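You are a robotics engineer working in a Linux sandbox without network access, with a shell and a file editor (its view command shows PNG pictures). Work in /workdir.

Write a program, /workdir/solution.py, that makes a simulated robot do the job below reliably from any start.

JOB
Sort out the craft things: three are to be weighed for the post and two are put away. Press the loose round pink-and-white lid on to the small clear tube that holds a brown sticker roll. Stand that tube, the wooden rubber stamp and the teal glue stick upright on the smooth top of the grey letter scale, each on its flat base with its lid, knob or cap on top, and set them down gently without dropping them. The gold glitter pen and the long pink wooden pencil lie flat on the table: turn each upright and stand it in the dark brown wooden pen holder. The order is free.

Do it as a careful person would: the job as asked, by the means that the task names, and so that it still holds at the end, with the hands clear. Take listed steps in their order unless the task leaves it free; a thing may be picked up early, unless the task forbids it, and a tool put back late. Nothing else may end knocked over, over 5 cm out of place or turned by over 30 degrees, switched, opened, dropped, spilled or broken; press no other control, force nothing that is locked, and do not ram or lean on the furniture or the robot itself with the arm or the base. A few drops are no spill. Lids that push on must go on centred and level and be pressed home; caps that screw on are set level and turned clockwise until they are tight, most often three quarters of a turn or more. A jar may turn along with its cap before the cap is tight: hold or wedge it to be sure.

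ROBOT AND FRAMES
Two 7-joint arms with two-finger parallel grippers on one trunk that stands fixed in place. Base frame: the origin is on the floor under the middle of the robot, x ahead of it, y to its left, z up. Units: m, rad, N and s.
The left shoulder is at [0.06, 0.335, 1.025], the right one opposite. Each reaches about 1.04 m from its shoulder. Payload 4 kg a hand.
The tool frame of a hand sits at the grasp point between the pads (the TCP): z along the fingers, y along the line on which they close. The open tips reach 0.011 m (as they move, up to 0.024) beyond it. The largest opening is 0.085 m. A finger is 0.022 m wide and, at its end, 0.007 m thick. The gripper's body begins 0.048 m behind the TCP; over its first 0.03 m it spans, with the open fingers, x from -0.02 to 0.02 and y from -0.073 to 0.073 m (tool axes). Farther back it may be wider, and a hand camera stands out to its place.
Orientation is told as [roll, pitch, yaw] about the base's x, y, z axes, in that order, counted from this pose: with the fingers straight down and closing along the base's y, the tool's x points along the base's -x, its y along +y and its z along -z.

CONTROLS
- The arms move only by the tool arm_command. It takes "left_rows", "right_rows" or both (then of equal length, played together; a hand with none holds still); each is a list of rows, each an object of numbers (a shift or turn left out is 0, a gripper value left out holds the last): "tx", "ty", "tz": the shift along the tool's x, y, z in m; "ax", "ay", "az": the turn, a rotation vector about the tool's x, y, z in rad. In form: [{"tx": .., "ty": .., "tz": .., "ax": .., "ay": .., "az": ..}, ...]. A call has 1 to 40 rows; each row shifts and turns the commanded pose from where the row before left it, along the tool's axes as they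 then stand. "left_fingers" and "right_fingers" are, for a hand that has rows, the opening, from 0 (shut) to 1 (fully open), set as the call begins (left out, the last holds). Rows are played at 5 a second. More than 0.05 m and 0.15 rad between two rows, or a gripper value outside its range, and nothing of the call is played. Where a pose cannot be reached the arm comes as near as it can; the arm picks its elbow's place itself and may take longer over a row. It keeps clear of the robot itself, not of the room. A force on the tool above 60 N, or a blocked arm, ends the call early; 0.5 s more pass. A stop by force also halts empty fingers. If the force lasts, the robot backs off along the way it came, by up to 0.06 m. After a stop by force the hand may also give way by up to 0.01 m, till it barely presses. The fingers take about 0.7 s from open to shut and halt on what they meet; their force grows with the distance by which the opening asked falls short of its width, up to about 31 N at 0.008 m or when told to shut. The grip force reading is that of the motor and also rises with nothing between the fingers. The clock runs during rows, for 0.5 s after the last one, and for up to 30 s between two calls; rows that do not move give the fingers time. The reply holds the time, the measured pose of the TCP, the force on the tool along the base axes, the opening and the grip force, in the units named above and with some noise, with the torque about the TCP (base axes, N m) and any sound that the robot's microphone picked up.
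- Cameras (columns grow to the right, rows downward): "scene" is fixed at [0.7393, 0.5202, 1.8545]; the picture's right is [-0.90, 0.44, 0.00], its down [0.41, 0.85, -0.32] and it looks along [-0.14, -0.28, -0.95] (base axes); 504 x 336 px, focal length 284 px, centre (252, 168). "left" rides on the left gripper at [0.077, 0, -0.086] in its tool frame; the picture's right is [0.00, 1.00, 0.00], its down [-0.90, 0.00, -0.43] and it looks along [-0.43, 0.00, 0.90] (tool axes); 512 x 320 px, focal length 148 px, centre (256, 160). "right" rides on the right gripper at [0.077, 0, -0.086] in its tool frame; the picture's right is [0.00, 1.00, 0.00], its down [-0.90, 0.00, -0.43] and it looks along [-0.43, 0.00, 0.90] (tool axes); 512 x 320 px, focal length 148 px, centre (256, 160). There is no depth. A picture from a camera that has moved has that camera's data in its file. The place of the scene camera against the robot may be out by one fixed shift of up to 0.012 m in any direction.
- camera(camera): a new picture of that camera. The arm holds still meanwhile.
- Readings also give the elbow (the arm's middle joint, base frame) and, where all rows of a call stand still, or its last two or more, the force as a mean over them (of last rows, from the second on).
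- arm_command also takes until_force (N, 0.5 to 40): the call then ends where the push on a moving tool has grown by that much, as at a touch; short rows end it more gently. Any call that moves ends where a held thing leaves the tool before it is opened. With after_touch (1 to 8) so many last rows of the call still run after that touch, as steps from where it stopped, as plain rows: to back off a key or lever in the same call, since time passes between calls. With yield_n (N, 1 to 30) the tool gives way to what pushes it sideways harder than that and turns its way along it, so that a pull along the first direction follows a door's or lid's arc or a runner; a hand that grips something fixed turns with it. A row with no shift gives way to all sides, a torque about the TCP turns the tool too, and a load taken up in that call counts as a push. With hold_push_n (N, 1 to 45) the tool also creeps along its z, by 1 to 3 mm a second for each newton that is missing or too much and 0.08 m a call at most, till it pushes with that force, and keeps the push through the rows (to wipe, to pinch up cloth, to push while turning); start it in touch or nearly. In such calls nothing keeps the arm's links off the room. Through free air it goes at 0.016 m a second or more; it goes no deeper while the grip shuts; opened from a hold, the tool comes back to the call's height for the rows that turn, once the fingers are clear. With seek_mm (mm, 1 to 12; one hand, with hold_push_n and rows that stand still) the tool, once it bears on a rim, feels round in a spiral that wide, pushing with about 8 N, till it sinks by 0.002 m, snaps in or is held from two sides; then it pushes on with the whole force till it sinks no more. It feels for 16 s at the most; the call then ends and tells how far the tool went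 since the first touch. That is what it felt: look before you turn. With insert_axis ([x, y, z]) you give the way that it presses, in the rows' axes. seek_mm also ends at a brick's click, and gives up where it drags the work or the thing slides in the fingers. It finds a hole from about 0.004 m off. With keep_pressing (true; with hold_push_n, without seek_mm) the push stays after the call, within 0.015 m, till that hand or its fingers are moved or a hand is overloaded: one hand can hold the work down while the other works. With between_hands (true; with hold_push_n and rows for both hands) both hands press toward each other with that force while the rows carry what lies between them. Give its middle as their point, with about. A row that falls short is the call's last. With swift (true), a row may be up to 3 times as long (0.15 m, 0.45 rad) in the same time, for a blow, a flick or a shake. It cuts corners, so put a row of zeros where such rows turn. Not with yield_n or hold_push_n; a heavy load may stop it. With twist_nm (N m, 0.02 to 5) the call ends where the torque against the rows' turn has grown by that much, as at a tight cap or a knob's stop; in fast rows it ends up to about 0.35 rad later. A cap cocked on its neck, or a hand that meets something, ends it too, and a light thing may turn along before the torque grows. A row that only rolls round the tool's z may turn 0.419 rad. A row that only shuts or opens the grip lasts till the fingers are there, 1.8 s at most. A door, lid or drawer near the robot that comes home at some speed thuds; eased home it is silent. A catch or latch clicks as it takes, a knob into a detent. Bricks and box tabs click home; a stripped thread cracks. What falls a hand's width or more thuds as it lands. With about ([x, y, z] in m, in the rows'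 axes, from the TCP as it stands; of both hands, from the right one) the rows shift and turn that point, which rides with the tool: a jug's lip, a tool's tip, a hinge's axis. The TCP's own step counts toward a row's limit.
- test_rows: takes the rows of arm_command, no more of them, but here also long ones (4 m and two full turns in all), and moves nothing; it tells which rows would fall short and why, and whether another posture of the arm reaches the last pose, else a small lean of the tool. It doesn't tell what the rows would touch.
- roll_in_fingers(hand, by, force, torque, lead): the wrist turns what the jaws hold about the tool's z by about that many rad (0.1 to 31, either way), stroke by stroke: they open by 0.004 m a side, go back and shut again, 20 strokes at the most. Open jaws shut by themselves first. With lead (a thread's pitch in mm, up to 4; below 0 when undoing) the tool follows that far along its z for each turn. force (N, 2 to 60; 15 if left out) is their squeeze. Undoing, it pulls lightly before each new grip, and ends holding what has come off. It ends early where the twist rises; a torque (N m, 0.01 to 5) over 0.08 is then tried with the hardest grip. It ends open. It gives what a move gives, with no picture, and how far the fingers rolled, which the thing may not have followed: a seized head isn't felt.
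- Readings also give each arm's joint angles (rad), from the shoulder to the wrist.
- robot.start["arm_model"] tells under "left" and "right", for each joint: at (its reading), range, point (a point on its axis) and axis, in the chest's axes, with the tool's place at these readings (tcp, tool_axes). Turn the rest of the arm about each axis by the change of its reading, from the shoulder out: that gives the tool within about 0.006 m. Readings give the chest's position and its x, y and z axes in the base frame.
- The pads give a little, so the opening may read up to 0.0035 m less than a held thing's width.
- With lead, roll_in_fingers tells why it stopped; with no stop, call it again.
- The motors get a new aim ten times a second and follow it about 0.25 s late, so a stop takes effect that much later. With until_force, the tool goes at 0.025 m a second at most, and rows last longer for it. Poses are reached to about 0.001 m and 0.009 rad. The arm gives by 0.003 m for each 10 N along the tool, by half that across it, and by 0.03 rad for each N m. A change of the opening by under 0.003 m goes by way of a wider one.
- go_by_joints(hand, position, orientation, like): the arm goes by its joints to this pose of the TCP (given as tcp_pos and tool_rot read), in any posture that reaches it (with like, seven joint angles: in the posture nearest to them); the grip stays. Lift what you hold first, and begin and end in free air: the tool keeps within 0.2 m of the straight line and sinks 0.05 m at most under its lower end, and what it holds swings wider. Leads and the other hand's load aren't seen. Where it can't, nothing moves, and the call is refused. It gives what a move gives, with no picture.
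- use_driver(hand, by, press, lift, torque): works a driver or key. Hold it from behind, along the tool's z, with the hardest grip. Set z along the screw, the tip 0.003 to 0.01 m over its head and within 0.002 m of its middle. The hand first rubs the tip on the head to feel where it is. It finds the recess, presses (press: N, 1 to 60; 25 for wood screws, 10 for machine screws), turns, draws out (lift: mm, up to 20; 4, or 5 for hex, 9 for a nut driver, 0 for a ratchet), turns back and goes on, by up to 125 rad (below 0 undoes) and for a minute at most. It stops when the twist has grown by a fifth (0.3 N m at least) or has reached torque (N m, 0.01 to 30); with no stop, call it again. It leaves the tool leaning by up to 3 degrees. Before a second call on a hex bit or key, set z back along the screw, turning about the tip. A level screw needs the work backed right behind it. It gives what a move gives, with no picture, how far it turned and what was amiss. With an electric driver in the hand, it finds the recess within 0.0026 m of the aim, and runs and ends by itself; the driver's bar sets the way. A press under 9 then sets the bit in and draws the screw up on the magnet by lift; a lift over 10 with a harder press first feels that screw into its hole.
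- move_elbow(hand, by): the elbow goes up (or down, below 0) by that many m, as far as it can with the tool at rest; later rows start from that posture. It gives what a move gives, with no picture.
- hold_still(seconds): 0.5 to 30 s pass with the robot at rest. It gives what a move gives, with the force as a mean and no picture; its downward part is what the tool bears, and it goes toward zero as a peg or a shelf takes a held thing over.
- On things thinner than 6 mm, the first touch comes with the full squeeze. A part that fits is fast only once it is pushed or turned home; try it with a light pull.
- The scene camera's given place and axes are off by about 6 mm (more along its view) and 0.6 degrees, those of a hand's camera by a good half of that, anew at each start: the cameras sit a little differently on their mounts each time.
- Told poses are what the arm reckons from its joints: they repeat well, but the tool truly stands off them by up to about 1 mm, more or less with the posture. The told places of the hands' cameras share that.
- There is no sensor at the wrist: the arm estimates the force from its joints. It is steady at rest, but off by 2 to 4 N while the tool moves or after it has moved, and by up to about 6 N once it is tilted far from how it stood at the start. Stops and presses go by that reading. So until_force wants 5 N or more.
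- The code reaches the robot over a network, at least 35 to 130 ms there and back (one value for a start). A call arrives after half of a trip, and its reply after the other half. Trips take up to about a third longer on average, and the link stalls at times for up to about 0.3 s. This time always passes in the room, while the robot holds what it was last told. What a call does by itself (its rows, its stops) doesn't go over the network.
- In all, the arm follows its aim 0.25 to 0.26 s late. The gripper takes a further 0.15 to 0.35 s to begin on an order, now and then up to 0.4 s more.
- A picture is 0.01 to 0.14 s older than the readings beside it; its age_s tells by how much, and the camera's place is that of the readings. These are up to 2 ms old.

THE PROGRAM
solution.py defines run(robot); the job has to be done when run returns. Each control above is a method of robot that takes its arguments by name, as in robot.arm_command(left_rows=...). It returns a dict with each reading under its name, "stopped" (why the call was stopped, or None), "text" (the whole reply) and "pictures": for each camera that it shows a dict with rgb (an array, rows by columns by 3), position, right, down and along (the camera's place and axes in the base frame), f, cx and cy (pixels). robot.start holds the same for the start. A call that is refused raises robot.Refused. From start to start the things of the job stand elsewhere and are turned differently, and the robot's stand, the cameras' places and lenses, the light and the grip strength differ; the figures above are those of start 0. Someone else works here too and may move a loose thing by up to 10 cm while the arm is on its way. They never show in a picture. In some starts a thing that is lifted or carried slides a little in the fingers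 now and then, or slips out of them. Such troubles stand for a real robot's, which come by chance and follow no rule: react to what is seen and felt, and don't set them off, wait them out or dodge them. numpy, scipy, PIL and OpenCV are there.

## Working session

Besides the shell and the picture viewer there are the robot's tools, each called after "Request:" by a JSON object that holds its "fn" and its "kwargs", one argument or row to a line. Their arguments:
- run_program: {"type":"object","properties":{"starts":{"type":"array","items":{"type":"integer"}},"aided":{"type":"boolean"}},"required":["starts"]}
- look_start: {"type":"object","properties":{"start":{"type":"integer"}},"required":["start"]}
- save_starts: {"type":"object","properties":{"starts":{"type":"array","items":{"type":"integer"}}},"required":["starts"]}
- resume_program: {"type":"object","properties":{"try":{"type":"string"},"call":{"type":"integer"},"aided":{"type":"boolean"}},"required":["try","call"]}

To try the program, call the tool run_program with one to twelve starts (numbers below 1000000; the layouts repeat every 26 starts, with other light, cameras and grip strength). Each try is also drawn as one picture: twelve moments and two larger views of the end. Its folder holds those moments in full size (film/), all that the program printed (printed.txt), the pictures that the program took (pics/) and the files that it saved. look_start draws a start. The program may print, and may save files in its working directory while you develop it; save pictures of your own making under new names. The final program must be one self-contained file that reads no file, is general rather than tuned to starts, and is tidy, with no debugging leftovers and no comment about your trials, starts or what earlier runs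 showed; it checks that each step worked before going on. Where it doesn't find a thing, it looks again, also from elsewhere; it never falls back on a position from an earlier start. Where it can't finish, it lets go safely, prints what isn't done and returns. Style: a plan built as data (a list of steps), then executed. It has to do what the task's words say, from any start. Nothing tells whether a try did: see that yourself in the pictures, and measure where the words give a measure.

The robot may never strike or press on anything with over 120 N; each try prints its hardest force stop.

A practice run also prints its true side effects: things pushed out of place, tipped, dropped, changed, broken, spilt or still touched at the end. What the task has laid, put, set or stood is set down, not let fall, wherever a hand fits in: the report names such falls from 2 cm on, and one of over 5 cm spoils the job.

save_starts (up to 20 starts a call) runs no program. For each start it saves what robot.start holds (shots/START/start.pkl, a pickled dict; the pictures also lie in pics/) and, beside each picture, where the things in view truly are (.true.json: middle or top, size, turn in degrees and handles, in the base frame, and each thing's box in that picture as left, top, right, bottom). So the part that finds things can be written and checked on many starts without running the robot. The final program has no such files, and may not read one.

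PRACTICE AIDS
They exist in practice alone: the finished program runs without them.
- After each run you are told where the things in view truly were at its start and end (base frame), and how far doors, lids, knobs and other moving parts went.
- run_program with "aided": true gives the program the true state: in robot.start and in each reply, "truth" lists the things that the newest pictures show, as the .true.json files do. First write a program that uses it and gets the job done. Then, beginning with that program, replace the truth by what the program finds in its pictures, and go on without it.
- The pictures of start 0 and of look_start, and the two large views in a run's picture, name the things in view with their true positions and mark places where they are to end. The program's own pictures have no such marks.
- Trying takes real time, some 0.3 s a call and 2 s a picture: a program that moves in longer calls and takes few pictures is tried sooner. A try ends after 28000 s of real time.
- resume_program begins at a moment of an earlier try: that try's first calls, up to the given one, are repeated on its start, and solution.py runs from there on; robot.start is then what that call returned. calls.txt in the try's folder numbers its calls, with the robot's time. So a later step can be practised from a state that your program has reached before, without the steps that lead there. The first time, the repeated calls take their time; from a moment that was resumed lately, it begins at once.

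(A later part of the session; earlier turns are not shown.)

```bash
cd /workdir/dev; ls; cat build.sh; wc -l p_*.py; cat p_job.py
```

```text
big_left.png
big_right.png
big_scene.png
build.sh
data.py
ed.py
mock.py
old_job.py
p_exp.py
p_eyes_truth.py
p_head.py
p_job.py
p_job.v1
p_log.py
p_motion.py
p_things.py
p_vision.py
p_vision.v1
prof.pkl
rep.sh
rods.pkl
rows.pkl
scenes0.png
scenes1.png
scenes2.png
sheet.py
t1.py
t10.py
t11.py
t12.py
t13.py
t14.py
t15.py
t16.py
t17.py
t18.py
t19.py
t2.py
t20.py
t21.py
t22.py
t23.py
t24.py
t3.py
t4.py
t5.py
t6.py
t7.py
t8.py
t9.py
tab.py
v.png
v2.png
vlib.py
#!/bin/bash
# build.sh [dev]
cd /workdir/dev
python - "$@" <<'P'
import sys
parts=['p_head','p_motion','p_things','p_vision','p_job']
s=''
for p in parts:
    t=open(p+'.py').read().strip('\n')
    s+=t+('\n\n' if p=='p_head' else '\n\n\n')
s=s.rstrip('\n')+'\n'
for extra in sys.argv[1:]: s+=open(f'p_{extra}.py').read()
open('/workdir/solution.py','w').write(s)
P
cd /workdir; python -B -c "import solution"; wc -l solution.py
   16 p_exp.py
   30 p_eyes_truth.py
   11 p_head.py
  395 p_job.py
   78 p_log.py
  214 p_motion.py
   60 p_things.py
  297 p_vision.py
 1101 total
# ---------------------------------------------------------------- the job

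SAFE_HEIGHT = 0.90          # a TCP this high passes over all that stands on the table or the scale
LIFT = 0.034                # upright things are carried this far over the table
DESK = np.array([0.68, 0.05, TABLE])        # the middle of what the arms reach of the table
LOW_VIEW, VIEW, HIGH_VIEW = 0.94, 1.01, 1.09   # heights of a hand's camera
TRIES = 4


class Job:
    """What is known of the things, and the skills that the plan is made of."""

    def __init__(self, robot):
        self.robot = robot
        self.arms = {side: Arm(robot, side) for side in ("left", "right")}
        self.things = {}
        self.load = None        # balls in the tool frame that fill what is being carried
        self.taken_from = None  # the arm that carries it, its name, the pose and the gap of the grip
        self.half = None        # the half of the holder that was free
        self.filled = {}        # for each stowed rod, how much stuck out of the holder before it
        self.weighed = set()
        self.toured = False

    # ------------------------------------------------------------ getting about

    def others(self, *names):
        return [thing for name, thing in self.things.items() if name not in names]

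    def body(self, gap):
        return hand_balls(gap) if self.load is None else np.vstack([hand_balls(gap), self.load])

    def take_arm(self, side):
        """The arm of this side, with the other one out of its way."""
        self.park(self.arms["left" if side == "right" else "right"])
        return self.arms[side]

    def arm_for(self, point):
        return self.take_arm("left" if point[1] > 0.05 else "right")

    def park(self, arm):
        place = np.array([0.36, np.copysign(0.52, arm.shoulder[1]), 1.02])
        if np.linalg.norm(arm.place - place) > 0.02:
            self.travel(arm, (place, attitude(arm.outward(place))), gap=FULL_GAP)

    def travel(self, arm, goal, *skip, floor=SAFE_HEIGHT, gap=None, step=0.04, via=()):
        """Goes to the goal by the lowest way that keeps clear of the things."""
        body, things = self.body(max(arm.gap, gap or 0)), self.others(*skip) + [Thing("table", DESK)]
        wanted = min(0.015, clearance([arm.pose], body, things), clearance([goal], body, things)) - 0.002
        routes = []
        for height in np.arange(floor, 1.12, 0.02):
            stops = [(at_height(place, max(place[2], height)), axes) for place, axes in (arm.pose, *via, goal)]
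            route = stops[int(arm.place[2] > height - 0.003):] + [goal] * int(goal[0][2] < height)
            routes.append((clearance(arm.path(route, 0.015, 0.1), body, things), route))
            if routes[-1][0] >= wanted:
                break
        arm.move(*max(routes, key=lambda item: item[0])[1], step=step, gap=gap)

    def best_pose(self, arm, choices, body, *skip, rise=0.03):
        """Of (cost, place, axes) choices, the cheapest pose that is in reach and has room."""
        things, rated = self.others(*skip), []
        for cost, place, axes in choices:
            if min(arm.spare_reach(place, axes), arm.spare_reach(place + rise * UP, axes)) >= 0:
                room = clearance([(place + z * UP, axes) for z in (0, 0.015, 0.035, 0.07)], body, things)
                if room > -0.002:
                    rated.append((cost + 150 * max(0.012 - room, 0) + 20 * (room < 0.003), place, axes))
        if not rated:
            raise Setback(f"the {arm.side} arm has no room or reach for it")
        return min(rated, key=lambda item: item[0])[1:]

    # ------------------------------------------------------------ looking

    def overview(self):
        for arm in self.arms.values():
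            self.park(arm)
        return View(self.robot.camera(camera="scene")["pictures"]["scene"])

    def look_down(self, arm, point, heading, lowest=VIEW):
        """A view from straight over the point, from as low as there is room."""
        choices = []
        for height, offset in product(np.arange(lowest, 1.2, 0.02), (0, -0.4, 0.4)):
            axes = attitude(heading + offset, CAMERA_LEAN)
            place = arm.within_reach(at_height(point, height) - axes @ CAMERA_AT, axes)
            place -= 0.006 * bearing(arm.outward(place))
            choices.append((10 * height + abs(offset), place, axes))
        self.travel(arm, self.best_pose(arm, choices, hand_balls(FULL_GAP), rise=0), gap=FULL_GAP)
        return arm.look()

    def leads(self, name, height):
        """Places and heights from which to look for a thing: where it was, where the scene camera has it, all over."""
        if name in self.things:
            yield self.things[name].place, height
            yield self.things[name].place, HIGH_VIEW
        for score, thing in matches(self.overview(), name, DESK, 0.8)[:3]:
            if score > 0.2:
                yield thing.place, VIEW
        for y, x in product(np.arange(-0.55, 0.7, 0.18), (0.58, 0.76)):
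            yield np.array([x, y, TABLE]), HIGH_VIEW

    def locate(self, name, side=None, lowest=VIEW):
        """Finds a thing with a hand's camera straight over it; gives the arm, the thing and the view."""
        others = self.others(name, *(("pens in holder", *self.filled) if name == "holder" else ()))
        yaw = self.things[name].yaw if name in self.things else 0.0
        for least in (0.6, 0.45):
            for near, height in self.leads(name, lowest):
                for agreement in (0.03, 0.012):     # what is found afresh has to show at the same place twice
                    arm = self.take_arm(side) if side else self.arm_for(near)
                    view = self.look_down(arm, near, square_to(yaw, arm.outward(near)), height)
                    found = best_match(view, name, near, 0.14, least, others=others)
                    if found is None:
                        break
                    if np.linalg.norm(found.place - near) < agreement and height < HIGH_VIEW:
                        self.things[name] = found
                        return arm, found, view
                    near, yaw, height = found.place, found.yaw, VIEW
        self.things.pop(name, None)
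        raise Lost(f"the {name} is nowhere to be seen")

    def locate_holder(self):
        """Finds the holder and its free half; gives it, and how much of the rods sticks out of it."""
        _, holder, view = self.locate("holder")
        self.half = self.half or free_half(view, holder)
        self.things["pens in holder"] = replace(holder, blocks=[(0.019, -0.018 * self.half, 0.014, 0.018, 0.004, 0.155)])
        return holder, warm_area(view, holder, self.half)

    def calibrate(self, side):
        """Finds how a hand's camera sits on its mount, by viewing the scale from three sides."""
        arm, scale, _ = self.locate("scale", side)
        effects, places = [], []
        for swivel in (-1.3, 0.0, 1.3):
            view = self.look_down(arm, scale.place, arm.outward(scale.place) + swivel)
            found = best_match(view, "scale", scale.place, 0.025, 0.6)
            if found is None:
                raise Setback("the scale is out of sight")
            effects.append(np.c_[np.eye(2), -view.axes[:2, :2].T])
            places.append(found.place[:2])
        fit, misfit, *_ = np.linalg.lstsq(np.vstack(effects), np.concatenate(places), rcond=None)
        if misfit[0] > 0.004 ** 2:
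            raise Setback("the views of the scale disagree")
        arm.camera_shift = arm.camera_shift + [*fit[2:], 0]

    def calibrated(self, side):
        return self.arms[side].camera_shift.any()

    def sketch(self):
        """Finds the things roughly in the scene camera's picture, so as to keep clear of them."""
        view = self.overview()
        for name in LOOSE + ("scale", "holder"):
            found = best_match(view, name, DESK, 0.8, 0.3, others=self.others(name))
            if found is not None:
                self.things[name] = found

    def sketched(self):
        return bool(self.things)

    def survey(self):
        """Finds each thing exactly, going along the table."""
        self.locate_holder()
        for name in sorted(LOOSE, key=lambda name: self.things[name].place[1] if name in self.things else 1):
            with suppress(Lost):
                self.locate(name)
        self.toured = True

    def surveyed(self):
        return self.toured

    # ------------------------------------------------------------ picking up

    def upright_grips(self, arm, thing):
        width, height = GRIPS[thing.name]
        flat = height < 0.01
        for offset, lean in product(np.linspace(-1.5, 1.5, 11), (0.1, 0.2, 0.3, 0.45) if flat else (0.3, 0.45, 0.65)):
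            axes = attitude(arm.outward(thing.place) + offset, lean)
            if flat:
                place = thing.place + (tip_depth(axes, width) + 0.001) * UP
                place[:2] -= 0.016 * axes[:2, 2]
            else:
                place = thing.point(0, 0, height) - 0.006 * axes[:, 2]
            yield 0.5 * abs(offset) + 3 * abs(lean - (0.1 if flat else 0.45)), place, axes

    def rod_grips(self, arm, thing):
        """Grips near the end that is to be on top, with the camera toward it; for the pen that is best its button."""
        length, width = RODS[thing.name]
        insets = (0.036, 0.046) if thing.name == "glitter pen" else (0.032,)
        for end, lean, roll, inset in product((0, np.pi), np.linspace(-0.1, 0.4, 6), np.linspace(-0.5, 0.5, 11), insets):
            axes = attitude(thing.yaw + end, -lean, roll)
            point = thing.place + (length / 2 - inset) * bearing(thing.yaw + end) + width / 2 * UP
            height = thing.place[2] + tip_depth(axes, width + 0.006) + 0.0005
            place = point + axes[:, 2] * (height - point[2]) / axes[2, 2]
            cost = 0.3 * abs(arm.twist(place, axes)) + 5 * abs(lean - 0.09) + 4 * abs(roll) + 25 * roll ** 2 + 20 * inset
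            yield cost + 5 * (thing.name == "glitter pen" and end == 0), place, axes

    def pick(self, name):
        """Grips a thing, having checked from close by that it is still there; gives the arm and the thing."""
        width = RODS[name][1] if name in RODS else GRIPS[name][0]
        grips = self.rod_grips if name in RODS else self.upright_grips
        opening, rise = width + 0.022, 0.03 if name in RODS or name == "lid" else 0.06
        arm, thing, _ = self.locate(name, lowest=LOW_VIEW if name == "glitter pen" else VIEW)
        place, axes = self.best_pose(arm, grips(arm, thing), hand_balls(opening), name)
        self.travel(arm, (arm.within_reach(place + rise * UP, axes), axes), gap=opening)
        close = best_match(arm.look(), name, thing.place, 0.012, 0.12, [thing.yaw])
        if close is None or np.linalg.norm((close.place - thing.place) @ axes * [0.22, 1, 0]) > 0.007:
            raise Setback(f"the {name} is no longer under the hand")
        arm.move((place + rise / 2 * UP, axes), (place + 0.004 * UP, axes), step=0.015, within=0.0015)
        arm.move((place, axes), within=0.001)
        gap = arm.grip(0)
        felt = min(RODS, key=lambda rod: abs(RODS[rod][1] - gap)) if name in RODS else name
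        if abs(gap - width) > 0.005 or felt != name:
            arm.grip(opening)
            if abs(gap - width) <= 0.005:       # it is the other rod
                self.things[felt] = replace(self.things.pop(name), name=felt)
            raise Setback(f"the fingers did not close on the {name}")
        balls = thing.balls()
        self.load = np.c_[(balls[:, :3] - arm.place) @ arm.axes, balls[:, 3]]
        self.taken_from = arm, name, arm.pose, arm.gap
        return arm, thing

    def check_grip(self):
        arm, name, _, gap = self.taken_from
        if arm.gap < gap - 0.004:
            self.load = None
            raise Setback(f"the {name} slipped out of the fingers")

    def let_go(self, arm, by):
        arm.grip(arm.gap + by)
        self.load = None

    def recover(self):
        """Sets down what is still held where it was taken from, and lifts the hands clear."""
        if self.load is not None:
            arm, name, (place, axes), _ = self.taken_from
            self.travel(arm, (place + 0.025 * UP, axes), name, floor=place[2] + LIFT, step=0.025)
            arm.touch(place, axes, force=5)
            self.let_go(arm, 0.02)
        for arm in self.arms.values():
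            if arm.place[2] < SAFE_HEIGHT - 0.02:
                arm.shift((SAFE_HEIGHT - arm.place[2]) * UP)

    # ------------------------------------------------------------ skills

    def stow(self, name, slot):
        """Turns a pen or pencil upright and stands it in the holder, leaning away from the pens that are in it."""
        holder, area = self.locate_holder()
        arm, rod = self.pick(name)
        length, width = RODS[name]
        place, axes = arm.pose
        down = bearing(rod.yaw) * -np.sign(bearing(rod.yaw) @ axes[:, 0])
        tip = (rod.place + width / 2 * UP + length / 2 * down - place) @ axes * [1, 0, 1]
        pitch = np.arcsin(down @ axes[:, 2])
        arm.move((arm.within_reach(place + 0.03 * UP, axes), axes), step=0.01)
        self.check_grip()

        tilt = turn(turn(holder.yaw * UP) @ [-0.06 * self.half, -0.17, 0])      # toward the free near corner
        way = tilt @ -UP
        mouth = holder.point(-0.005, slot * self.half, HOLDER_RIM - TABLE)
        foot = mouth + way * (HOLDER_FLOOR - HOLDER_RIM) / way[2]
        choices = []
        for offset in np.linspace(-0.9, 0.9, 13):
            axes = tilt @ attitude(holder.yaw + offset, np.pi / 2 - pitch)
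            choices.append((abs(offset + 0.45 * self.half), foot - axes @ tip, axes))
        place, axes = self.best_pose(arm, choices, hand_balls(width + 0.01), name, rise=0.15)
        above = mouth - 0.085 * way - axes @ tip
        ahead = bearing(heading_of(axes[:, 2]))
        turning = arm.place + np.clip(0.62 - arm.place[0], 0, 0.1) * bearing(0)
        via = [(at_height(turning, SAFE_HEIGHT), attitude(arm.outward(turning), -pitch)),
               (at_height(above - 0.04 * ahead, above[2]), attitude(arm.outward(above), 1.4 - pitch))]
        self.travel(arm, (above, axes), name, via=via, step=0.03)
        self.check_grip()
        arm.move((above + 0.065 * way, axes), step=0.015, within=0.001)
        arm.touch(place + (0.002 if name == "pencil" else -0.003) * way, axes, step=0.003)    # the pen must not click
        self.check_grip()
        if (place - arm.place) @ way > 0.025:
            arm.move((above, axes), step=0.01)
            raise Setback(f"the {name} did not go into the holder")
        self.let_go(arm, 0.01)
        self.filled[name] = area if self.filled else 0.0
        self.things[name] = replace(holder, blocks=[(-length / 7, (slot + 0.007) * self.half, length / 9, 0.008, 0.005, length)])
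        arm.move((arm.place - 0.06 * ahead, axes), step=0.015)
        arm.move((at_height(arm.place, 1.0), attitude(arm.outward(arm.place), 1.4 - pitch)))

    def stowed(self, name, _):
        if name in self.filled and self.locate_holder()[1] < self.filled[name] + 7e-5:
            del self.filled[name], self.things[name]
        return name in self.filled

    def close_tube(self):
        """Presses the lid on to the tube till it snaps home."""
        _, tube, _ = self.locate("tube")
        arm, lid = self.pick("lid")
        place, axes = arm.pose
        held = (lid.place - place) @ axes * [1, 0, 1]
        arm.move((place + 0.02 * UP, axes), step=0.01)
        self.check_grip()
        seat = tube.point(0, 0, TUBE_HEIGHT) - axes @ held
        self.travel(arm, (seat + 0.02 * UP, axes), "lid", floor=seat[2] + 0.02, step=0.03)
        self.check_grip()
        arm.move((seat + 0.005 * UP, axes), step=0.01, within=0.0006)
        arm.heard = ""
        arm.touch(seat - 0.012 * UP, axes, force=18, step=0.001)
        if "snap" not in arm.heard:
            arm.move((seat + 0.02 * UP, axes), step=0.01)
            raise Setback("the lid did not snap on")
        self.let_go(arm, 0.02)
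        del self.things["lid"], self.things["tube"]
        self.things["closed tube"] = replace(tube, name="closed tube")
        arm.move((arm.place + 0.03 * UP, axes))

    def tube_closed(self):
        return "closed tube" in self.things

    def weigh(self, name, spot):
        """Stands an upright thing on the scale's pan."""
        if name == "closed tube" and not self.tube_closed():
            raise Lost("the tube has no lid on")
        _, scale, _ = self.locate("scale")
        arm, thing = self.pick(name)
        place, axes = arm.pose
        held = (thing.place - place) @ axes * [1, 0, 1]
        arm.move((place + LIFT * UP, axes), step=0.01)
        self.check_grip()
        foot = scale.point(PAN_AHEAD + spot[0], spot[1], SCALE_TOP - TABLE)
        choices = []
        for offset in np.linspace(-1.2, 1.2, 9):
            turned = turn((arm.outward(foot) + offset - swing_and_yaw(axes)[1]) * UP) @ axes
            choices.append((abs(offset), foot - turned @ held, turned))
        goal, turned = self.best_pose(arm, choices, self.body(arm.gap + 0.02), name, "scale")
        self.travel(arm, (at_height(goal, place[2] + LIFT), turned), name, "scale", floor=place[2] + LIFT, step=0.025)
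        self.check_grip()
        arm.touch(goal - 0.008 * UP, turned, force=5, step=0.0015)
        self.check_grip()
        self.let_go(arm, 0.02)
        self.things[name] = replace(thing, place=foot, yaw=thing.yaw + heading_of((turned @ axes.T)[:, 0]))
        self.weighed.add(name)
        arm.move((arm.place + 0.06 * UP, turned), step=0.015)

    def on_scale(self, name, _):
        if name in self.weighed:
            thing = self.things[name]
            arm = self.arm_for(thing.place)
            if not top_shows(self.look_down(arm, thing.place, arm.outward(thing.place)), thing):
                self.weighed.remove(name)
        return name in self.weighed

    # ------------------------------------------------------------ working through the plan

    def achieve(self, step):
        """Works at a step till its check holds; tells whether it does."""
        for tries_left in range(TRIES, -1, -1):
            try:
                self.recover()
                if step.check(self, *step.arguments):
                    return True
                if tries_left:
                    step.skill(self, *step.arguments)
            except (Setback, self.robot.Refused) as setback:
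                print(f"{step.words}: {setback}")
                if isinstance(setback, Lost):
                    break
        return False

    def withdraw(self):
        with suppress(Setback, self.robot.Refused):
            self.recover()
        for arm in self.arms.values():
            with suppress(Setback, self.robot.Refused):
                self.park(arm)


Step = namedtuple("Step", "words skill check arguments")

PREPARE = [
    Step("get an overview", Job.sketch, Job.sketched, ()),
    Step("calibrate the left camera", Job.calibrate, Job.calibrated, ("left",)),
    Step("calibrate the right camera", Job.calibrate, Job.calibrated, ("right",)),
    Step("find the things", Job.survey, Job.surveyed, ()),
]

# A rod's slot is along the holder from its middle, a spot is on the pan from its middle.
PLAN = [
    Step("stand the glitter pen in the holder", Job.stow, Job.stowed, ("glitter pen", 0.027)),
    Step("stand the pencil in the holder", Job.stow, Job.stowed, ("pencil", 0.014)),
    Step("press the lid on to the tube", Job.close_tube, Job.tube_closed, ()),
    Step("stand the tube on the scale", Job.weigh, Job.on_scale, ("closed tube", (0.0, -0.042))),
    Step("stand the stamp on the scale", Job.weigh, Job.on_scale, ("stamp", (0.028, 0.022))),
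    Step("stand the glue stick on the scale", Job.weigh, Job.on_scale, ("glue stick", (-0.038, 0.03))),
]


def run(robot):
    job = Job(robot)
    for step in PREPARE:
        job.achieve(step)
    for _ in range(2):          # the second pass checks that everything still holds
        undone = [step.words for step in PLAN if not job.achieve(step)]
    job.withdraw()
    print("Not done: " + "; ".join(undone) if undone else "The job is done.")
```

```bash
cd /workdir/dev; cat p_head.py p_motion.py p_things.py
```

```text
"""Sorts out the craft things: two go into the pen holder, three on to the letter scale."""

from collections import namedtuple
from contextlib import suppress
from dataclasses import dataclass, replace
from itertools import product

import cv2
import numpy as np
from scipy.spatial.transform import Rotation

# ---------------------------------------------------------------- geometry

UP = np.array([0.0, 0.0, 1.0])
TOLD_ZERO = np.diag([-1.0, 1.0, -1.0])      # the tool's axes at roll = pitch = yaw = 0
CAMERA_AHEAD = np.diag([1.0, -1.0, -1.0])   # fingers down, camera on the far side
CAMERA_AT = np.array([0.077, 0.0, -0.086])
CAMERA_LEAN = 0.445                         # at this lean a hand camera looks straight down
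FULL_GAP = 0.085


class Setback(Exception):
    """A step did not work out; it may be tried anew."""


class Lost(Setback):
    """A step lacks a thing that it needs."""


def turn(vector):
    return Rotation.from_rotvec(vector).as_matrix()


def bearing(angle):
    return np.array([np.cos(angle), np.sin(angle), 0.0])


def heading_of(vector):
    return float(np.arctan2(vector[1], vector[0]))


def wrap(angle):
    return (angle + np.pi) % (2 * np.pi) - np.pi


def square_to(yaw, heading):
    """The heading nearest to the given one that is along or across the yaw."""
    return heading + wrap(4 * (yaw - heading)) / 4


def at_height(point, z):
    return np.array([point[0], point[1], z])


def attitude(heading, lean=0.0, roll=0.0):
    """Tool axes: camera toward the heading, fingers leaning that way, then rolled about it."""
    return turn(heading * UP) @ turn([roll, 0, 0]) @ turn([0, -lean, 0]) @ CAMERA_AHEAD


def swing_and_yaw(axes):
    """Splits tool axes into a swing away from straight down and a yaw about the vertical."""
    normal = np.cross(-UP, axes[:, 2])
    size = np.linalg.norm(normal)
    swing = normal / max(size, 1e-9) * np.arctan2(size, -axes[2, 2])
    return swing, heading_of(turn(-swing) @ axes[:, 0])


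def tip_reach(gap):
    """How far the finger tips stand beyond the TCP at this opening."""
    return 0.011 + 0.93 * (np.sqrt(0.0572 ** 2 - (gap / 2 - 0.0049) ** 2) - 0.0431)


def tip_depth(axes, gap):
    """How far the lowest corner of the finger tips lies under the TCP."""
    return -axes[2, 2] * tip_reach(gap) + 0.011 * abs(axes[2, 0]) + (gap / 2 + 0.007) * abs(axes[2, 1])


def hand_balls(gap):
    """The hand and wrist as balls (x, y, z, radius) in the tool frame."""
    tip, half = tip_reach(gap), gap / 2
    balls = []
    for side in (-1, 1):
        for x in (-0.007, 0.007):
            balls += [(x, side * (half + 0.004), tip - back, 0.004) for back in (0.004, 0.012, 0.02)]
        balls += [(0, side * (half + 0.006), tip - 0.034, 0.012),
                  (0, side * (half + 0.014), tip - 0.052, 0.016),
                  (0, side * (half / 2 + 0.032), -0.058, 0.02),
                  (0, side * 0.046, -0.08, 0.021),
                  (0.08, side * 0.012, -0.098, 0.027)]
    balls += [(0, 0, -0.068, 0.02)]
    balls += [(0, 0, z, 0.047) for z in (-0.11, -0.15, -0.19, -0.23, -0.27, -0.31)]
    return np.array(balls)


def clearance(poses, balls, things):
    """The least distance between balls that ride on the tool and the given things."""
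    points = np.concatenate([place + balls[:, :3] @ axes.T for place, axes in poses])
    radii = np.tile(balls[:, 3], len(poses))
    return min([1.0] + [float(np.min(thing.distance(points) - radii)) for thing in things])


# ---------------------------------------------------------------- arms

class Arm:
    """One arm: its readings, its reach and its moves in the base frame."""

    def __init__(self, robot, side):
        self.robot, self.side, self.reading = robot, side, robot.start
        self.camera_shift = np.zeros(3)         # how far its camera sits off the told place, in its own axes
        self.heard = ""
        model = robot.start["arm_model"][side]
        points = np.array(model["point"]) + robot.start["chest position"]
        self.shoulder = points[1]
        self.stretch = np.linalg.norm(points[3] - points[1]) + np.linalg.norm(points[5] - points[3])
        self.hand_length = np.linalg.norm(np.subtract(model["tcp"], model["point"][5]))
        wound = -model["at"][6] * np.dot(model["axis"][6], model["tool_axes"][2])
        self.yaw = wound + self.outward(self.place)
        self.yaw += wrap(swing_and_yaw(self.axes)[1] - self.yaw)

    @property
    def place(self):
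        return np.array(self.reading[self.side + "_tcp_pos"])

    @property
    def axes(self):
        return Rotation.from_euler("xyz", self.reading[self.side + "_tool_rot"]).as_matrix() @ TOLD_ZERO

    @property
    def pose(self):
        return self.place, self.axes

    @property
    def gap(self):
        return self.reading[self.side + "_finger_gap"]

    def look(self):
        return View(self.robot.camera(camera=self.side)["pictures"][self.side], self.camera_shift, self.gap)

    def outward(self, point):
        return heading_of(np.asarray(point)[:2] - self.shoulder[:2])

    def spare_reach(self, place, axes):
        """How far the wrist is from the ends of its range, in m."""
        span = np.linalg.norm(place - self.hand_length * axes[:, 2] - self.shoulder)
        return min(self.stretch - 0.015 - span, span - 0.27)

    def within_reach(self, place, axes):
        """The place, shifted toward or away from the shoulder if the arm needs that."""
        arm = place - self.hand_length * axes[:, 2] - self.shoulder
        span = np.clip(np.linalg.norm(arm), 0.26, self.stretch - 0.01)
        level = np.sqrt(max(span ** 2 - arm[2] ** 2, 0.01))
        return place + (level - np.linalg.norm(arm[:2])) * bearing(heading_of(arm))

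    def twist(self, place, axes):
        """How far the hand is turned from the middle of the wrist's range."""
        return wrap(swing_and_yaw(axes)[1] - self.outward(place))

    def path(self, goals, step=0.04, swivel=0.14):
        """Poses in short steps through the goals, turning the way that the wrist allows."""
        place, axes = self.pose
        swing, yaw = swing_and_yaw(axes)
        yaw = self.yaw + wrap(yaw - self.yaw)
        poses = []
        for to_place, to_axes in goals:
            to_swing, to_yaw = swing_and_yaw(to_axes)
            to_yaw = yaw + wrap(to_yaw - yaw)
            if abs(to_yaw - self.outward(to_place)) > np.pi + 0.25:
                to_yaw = self.outward(to_place) + self.twist(to_place, to_axes)
            angle = np.linalg.norm(to_swing - swing) + abs(to_yaw - yaw)
            count = int(max(np.linalg.norm(to_place - place) / step, angle / swivel)) + 1
            for share in np.arange(1, count + 1) / count:
                axes = turn(swing + share * (to_swing - swing)) @ attitude(yaw + share * (to_yaw - yaw))
                poses.append((self.within_reach(place + share * (to_place - place), axes), axes))
            place, swing, yaw = to_place, to_swing, to_yaw
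        return poses

    def play(self, rows, gap=None, **options):
        if gap is not None:
            options[self.side + "_fingers"] = float(np.clip(gap / FULL_GAP, 0, 1))
        self.reading = self.robot.arm_command(**{self.side + "_rows": rows}, **options)
        self.heard += " ".join(line for line in self.reading["text"].splitlines() if line.startswith("heard"))
        return self.reading["stopped"]

    def follow(self, poses, gap=None, **options):
        """Plays the poses as rows; tells why the arm stopped early, if it did."""
        for first in range(0, len(poses), 40):
            place, axes = self.pose
            rows, yaw = [], self.yaw
            for to_place, to_axes in poses[first:first + 40]:
                step = np.r_[axes.T @ (to_place - place), Rotation.from_matrix(axes.T @ to_axes).as_rotvec()]
                step[:3] *= min(1, 0.049 / max(np.linalg.norm(step[:3]), 1e-9))
                step[3:] *= min(1, 0.149 / max(np.linalg.norm(step[3:]), 1e-9))
                rows.append(dict(zip(("tx", "ty", "tz", "ax", "ay", "az"), map(float, step))))
                place, axes = place + axes @ step[:3], axes @ turn(step[3:])
                yaw += wrap(swing_and_yaw(axes)[1] - yaw)
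            stopped = self.play(rows, gap, **options)
            middle = (self.yaw + yaw) / 2 if stopped else yaw
            self.yaw = middle + wrap(swing_and_yaw(self.axes)[1] - middle)
            if stopped:
                return stopped
        return None

    def move(self, *goals, step=0.04, gap=None, within=0.003):
        """Goes through the goals, and takes out what error is left at the last."""
        stopped = self.follow(self.path(goals, step), gap)
        for _ in range(2):
            if not stopped and np.linalg.norm(self.place - goals[-1][0]) > within:
                stopped = self.follow(self.path(goals[-1:], step))
        off = Rotation.from_matrix(self.axes.T @ goals[-1][1]).magnitude()
        if stopped or np.linalg.norm(self.place - goals[-1][0]) > 0.006 or off > 0.04:
            raise Setback(f"the {self.side} arm fell short ({stopped})")

    def touch(self, place, axes, force=6.0, step=0.003):
        """Creeps toward the place; tells whether something was met on the way."""
        return bool(self.follow(self.path([(place, axes)], step), until_force=force))

    def shift(self, way, step=0.02, gap=None):
        """Moves by this much from the commanded pose, as after a press."""
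        count = int(np.linalg.norm(way) / step) + 1
        row = dict(zip(("tx", "ty", "tz"), map(float, self.axes.T @ way / count)))
        return self.play([row] * count, gap)

    def grip(self, gap):
        self.play([{}] * 5, gap)
        return self.gap
# ---------------------------------------------------------------- things

TABLE = 0.75
SCALE_TOP = TABLE + 0.018
HOLDER_RIM, HOLDER_FLOOR = TABLE + 0.079, TABLE + 0.003
TUBE_HEIGHT, LID_HEIGHT = 0.052, 0.007
PAN_AHEAD = 0.018                           # of the scale's middle, away from the display
RODS = {"glitter pen": (0.147, 0.0107), "pencil": (0.194, 0.007)}      # length, thickness

LOOSE = ("pencil", "glitter pen", "lid", "tube", "stamp", "glue stick")

# Upright things: the width and the height over their foot at which they are gripped.
GRIPS = {"lid": (0.034, 0.0035), "closed tube": (0.033, 0.024), "stamp": (0.028, 0.06), "glue stick": (0.024, 0.066)}

# Room that a thing takes, as blocks: middle (x, y), half sizes (x, y), rounding, height.
BLOCKS = {
    "table": [(0, 0, 2, 2, 0, 0)],
    "scale": [(0, 0, 0.1, 0.075, 0.01, 0.018)],
    "holder": [(0, 0, 0.019, 0.039, 0, 0.079)],
    "tube": [(0, 0, 0, 0, 0.017, 0.052)],
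    "closed tube": [(0, 0, 0, 0, 0.017, 0.059)],
    "lid": [(0, 0, 0, 0, 0.017, 0.007)],
    "stamp": [(0, 0, 0.031, 0.015, 0, 0.022), (0, 0, 0, 0, 0.015, 0.078)],
    "glue stick": [(0, 0, 0, 0, 0.0125, 0.097)],
    "glitter pen": [(0, 0, 0.068, 0, 0.006, 0.012)],
    "pencil": [(0, 0, 0.094, 0, 0.004, 0.008)],
}


@dataclass
class Thing:
    """Where a thing is: the middle of its foot, and the heading of its own x axis."""
    name: str
    place: np.ndarray
    yaw: float = 0.0
    blocks: list = None

    def point(self, x, y, z=0.0):
        return self.place + turn(self.yaw * UP) @ [x, y, z]

    def distance(self, points):
        local = (points - self.place) @ turn(self.yaw * UP)
        least = np.full(len(points), np.inf)
        for x, y, half_x, half_y, rounding, height in self.blocks or BLOCKS[self.name]:
            aside = np.linalg.norm(np.maximum(np.abs(local[:, :2] - [x, y]) - [half_x, half_y], 0), axis=1)
            least = np.minimum(least, np.hypot(np.maximum(aside - rounding, 0), np.maximum(local[:, 2] - height, 0)))
        return least

    def balls(self):
        """Balls (x, y, z, radius) in the base frame that fill the thing."""
        balls = []
        for x, y, half_x, half_y, rounding, height in self.blocks or BLOCKS[self.name]:
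            radius = half_y + rounding
            length = max(half_x - half_y, 0)
            for along in np.linspace(-length, length, int(length / 0.008) + 1):
                for z in np.linspace(min(radius, height / 2), max(height - radius, height / 2), int(height / 0.02) + 1):
                    balls.append([*self.point(x + along, y, z), radius])
        return np.array(balls)
```

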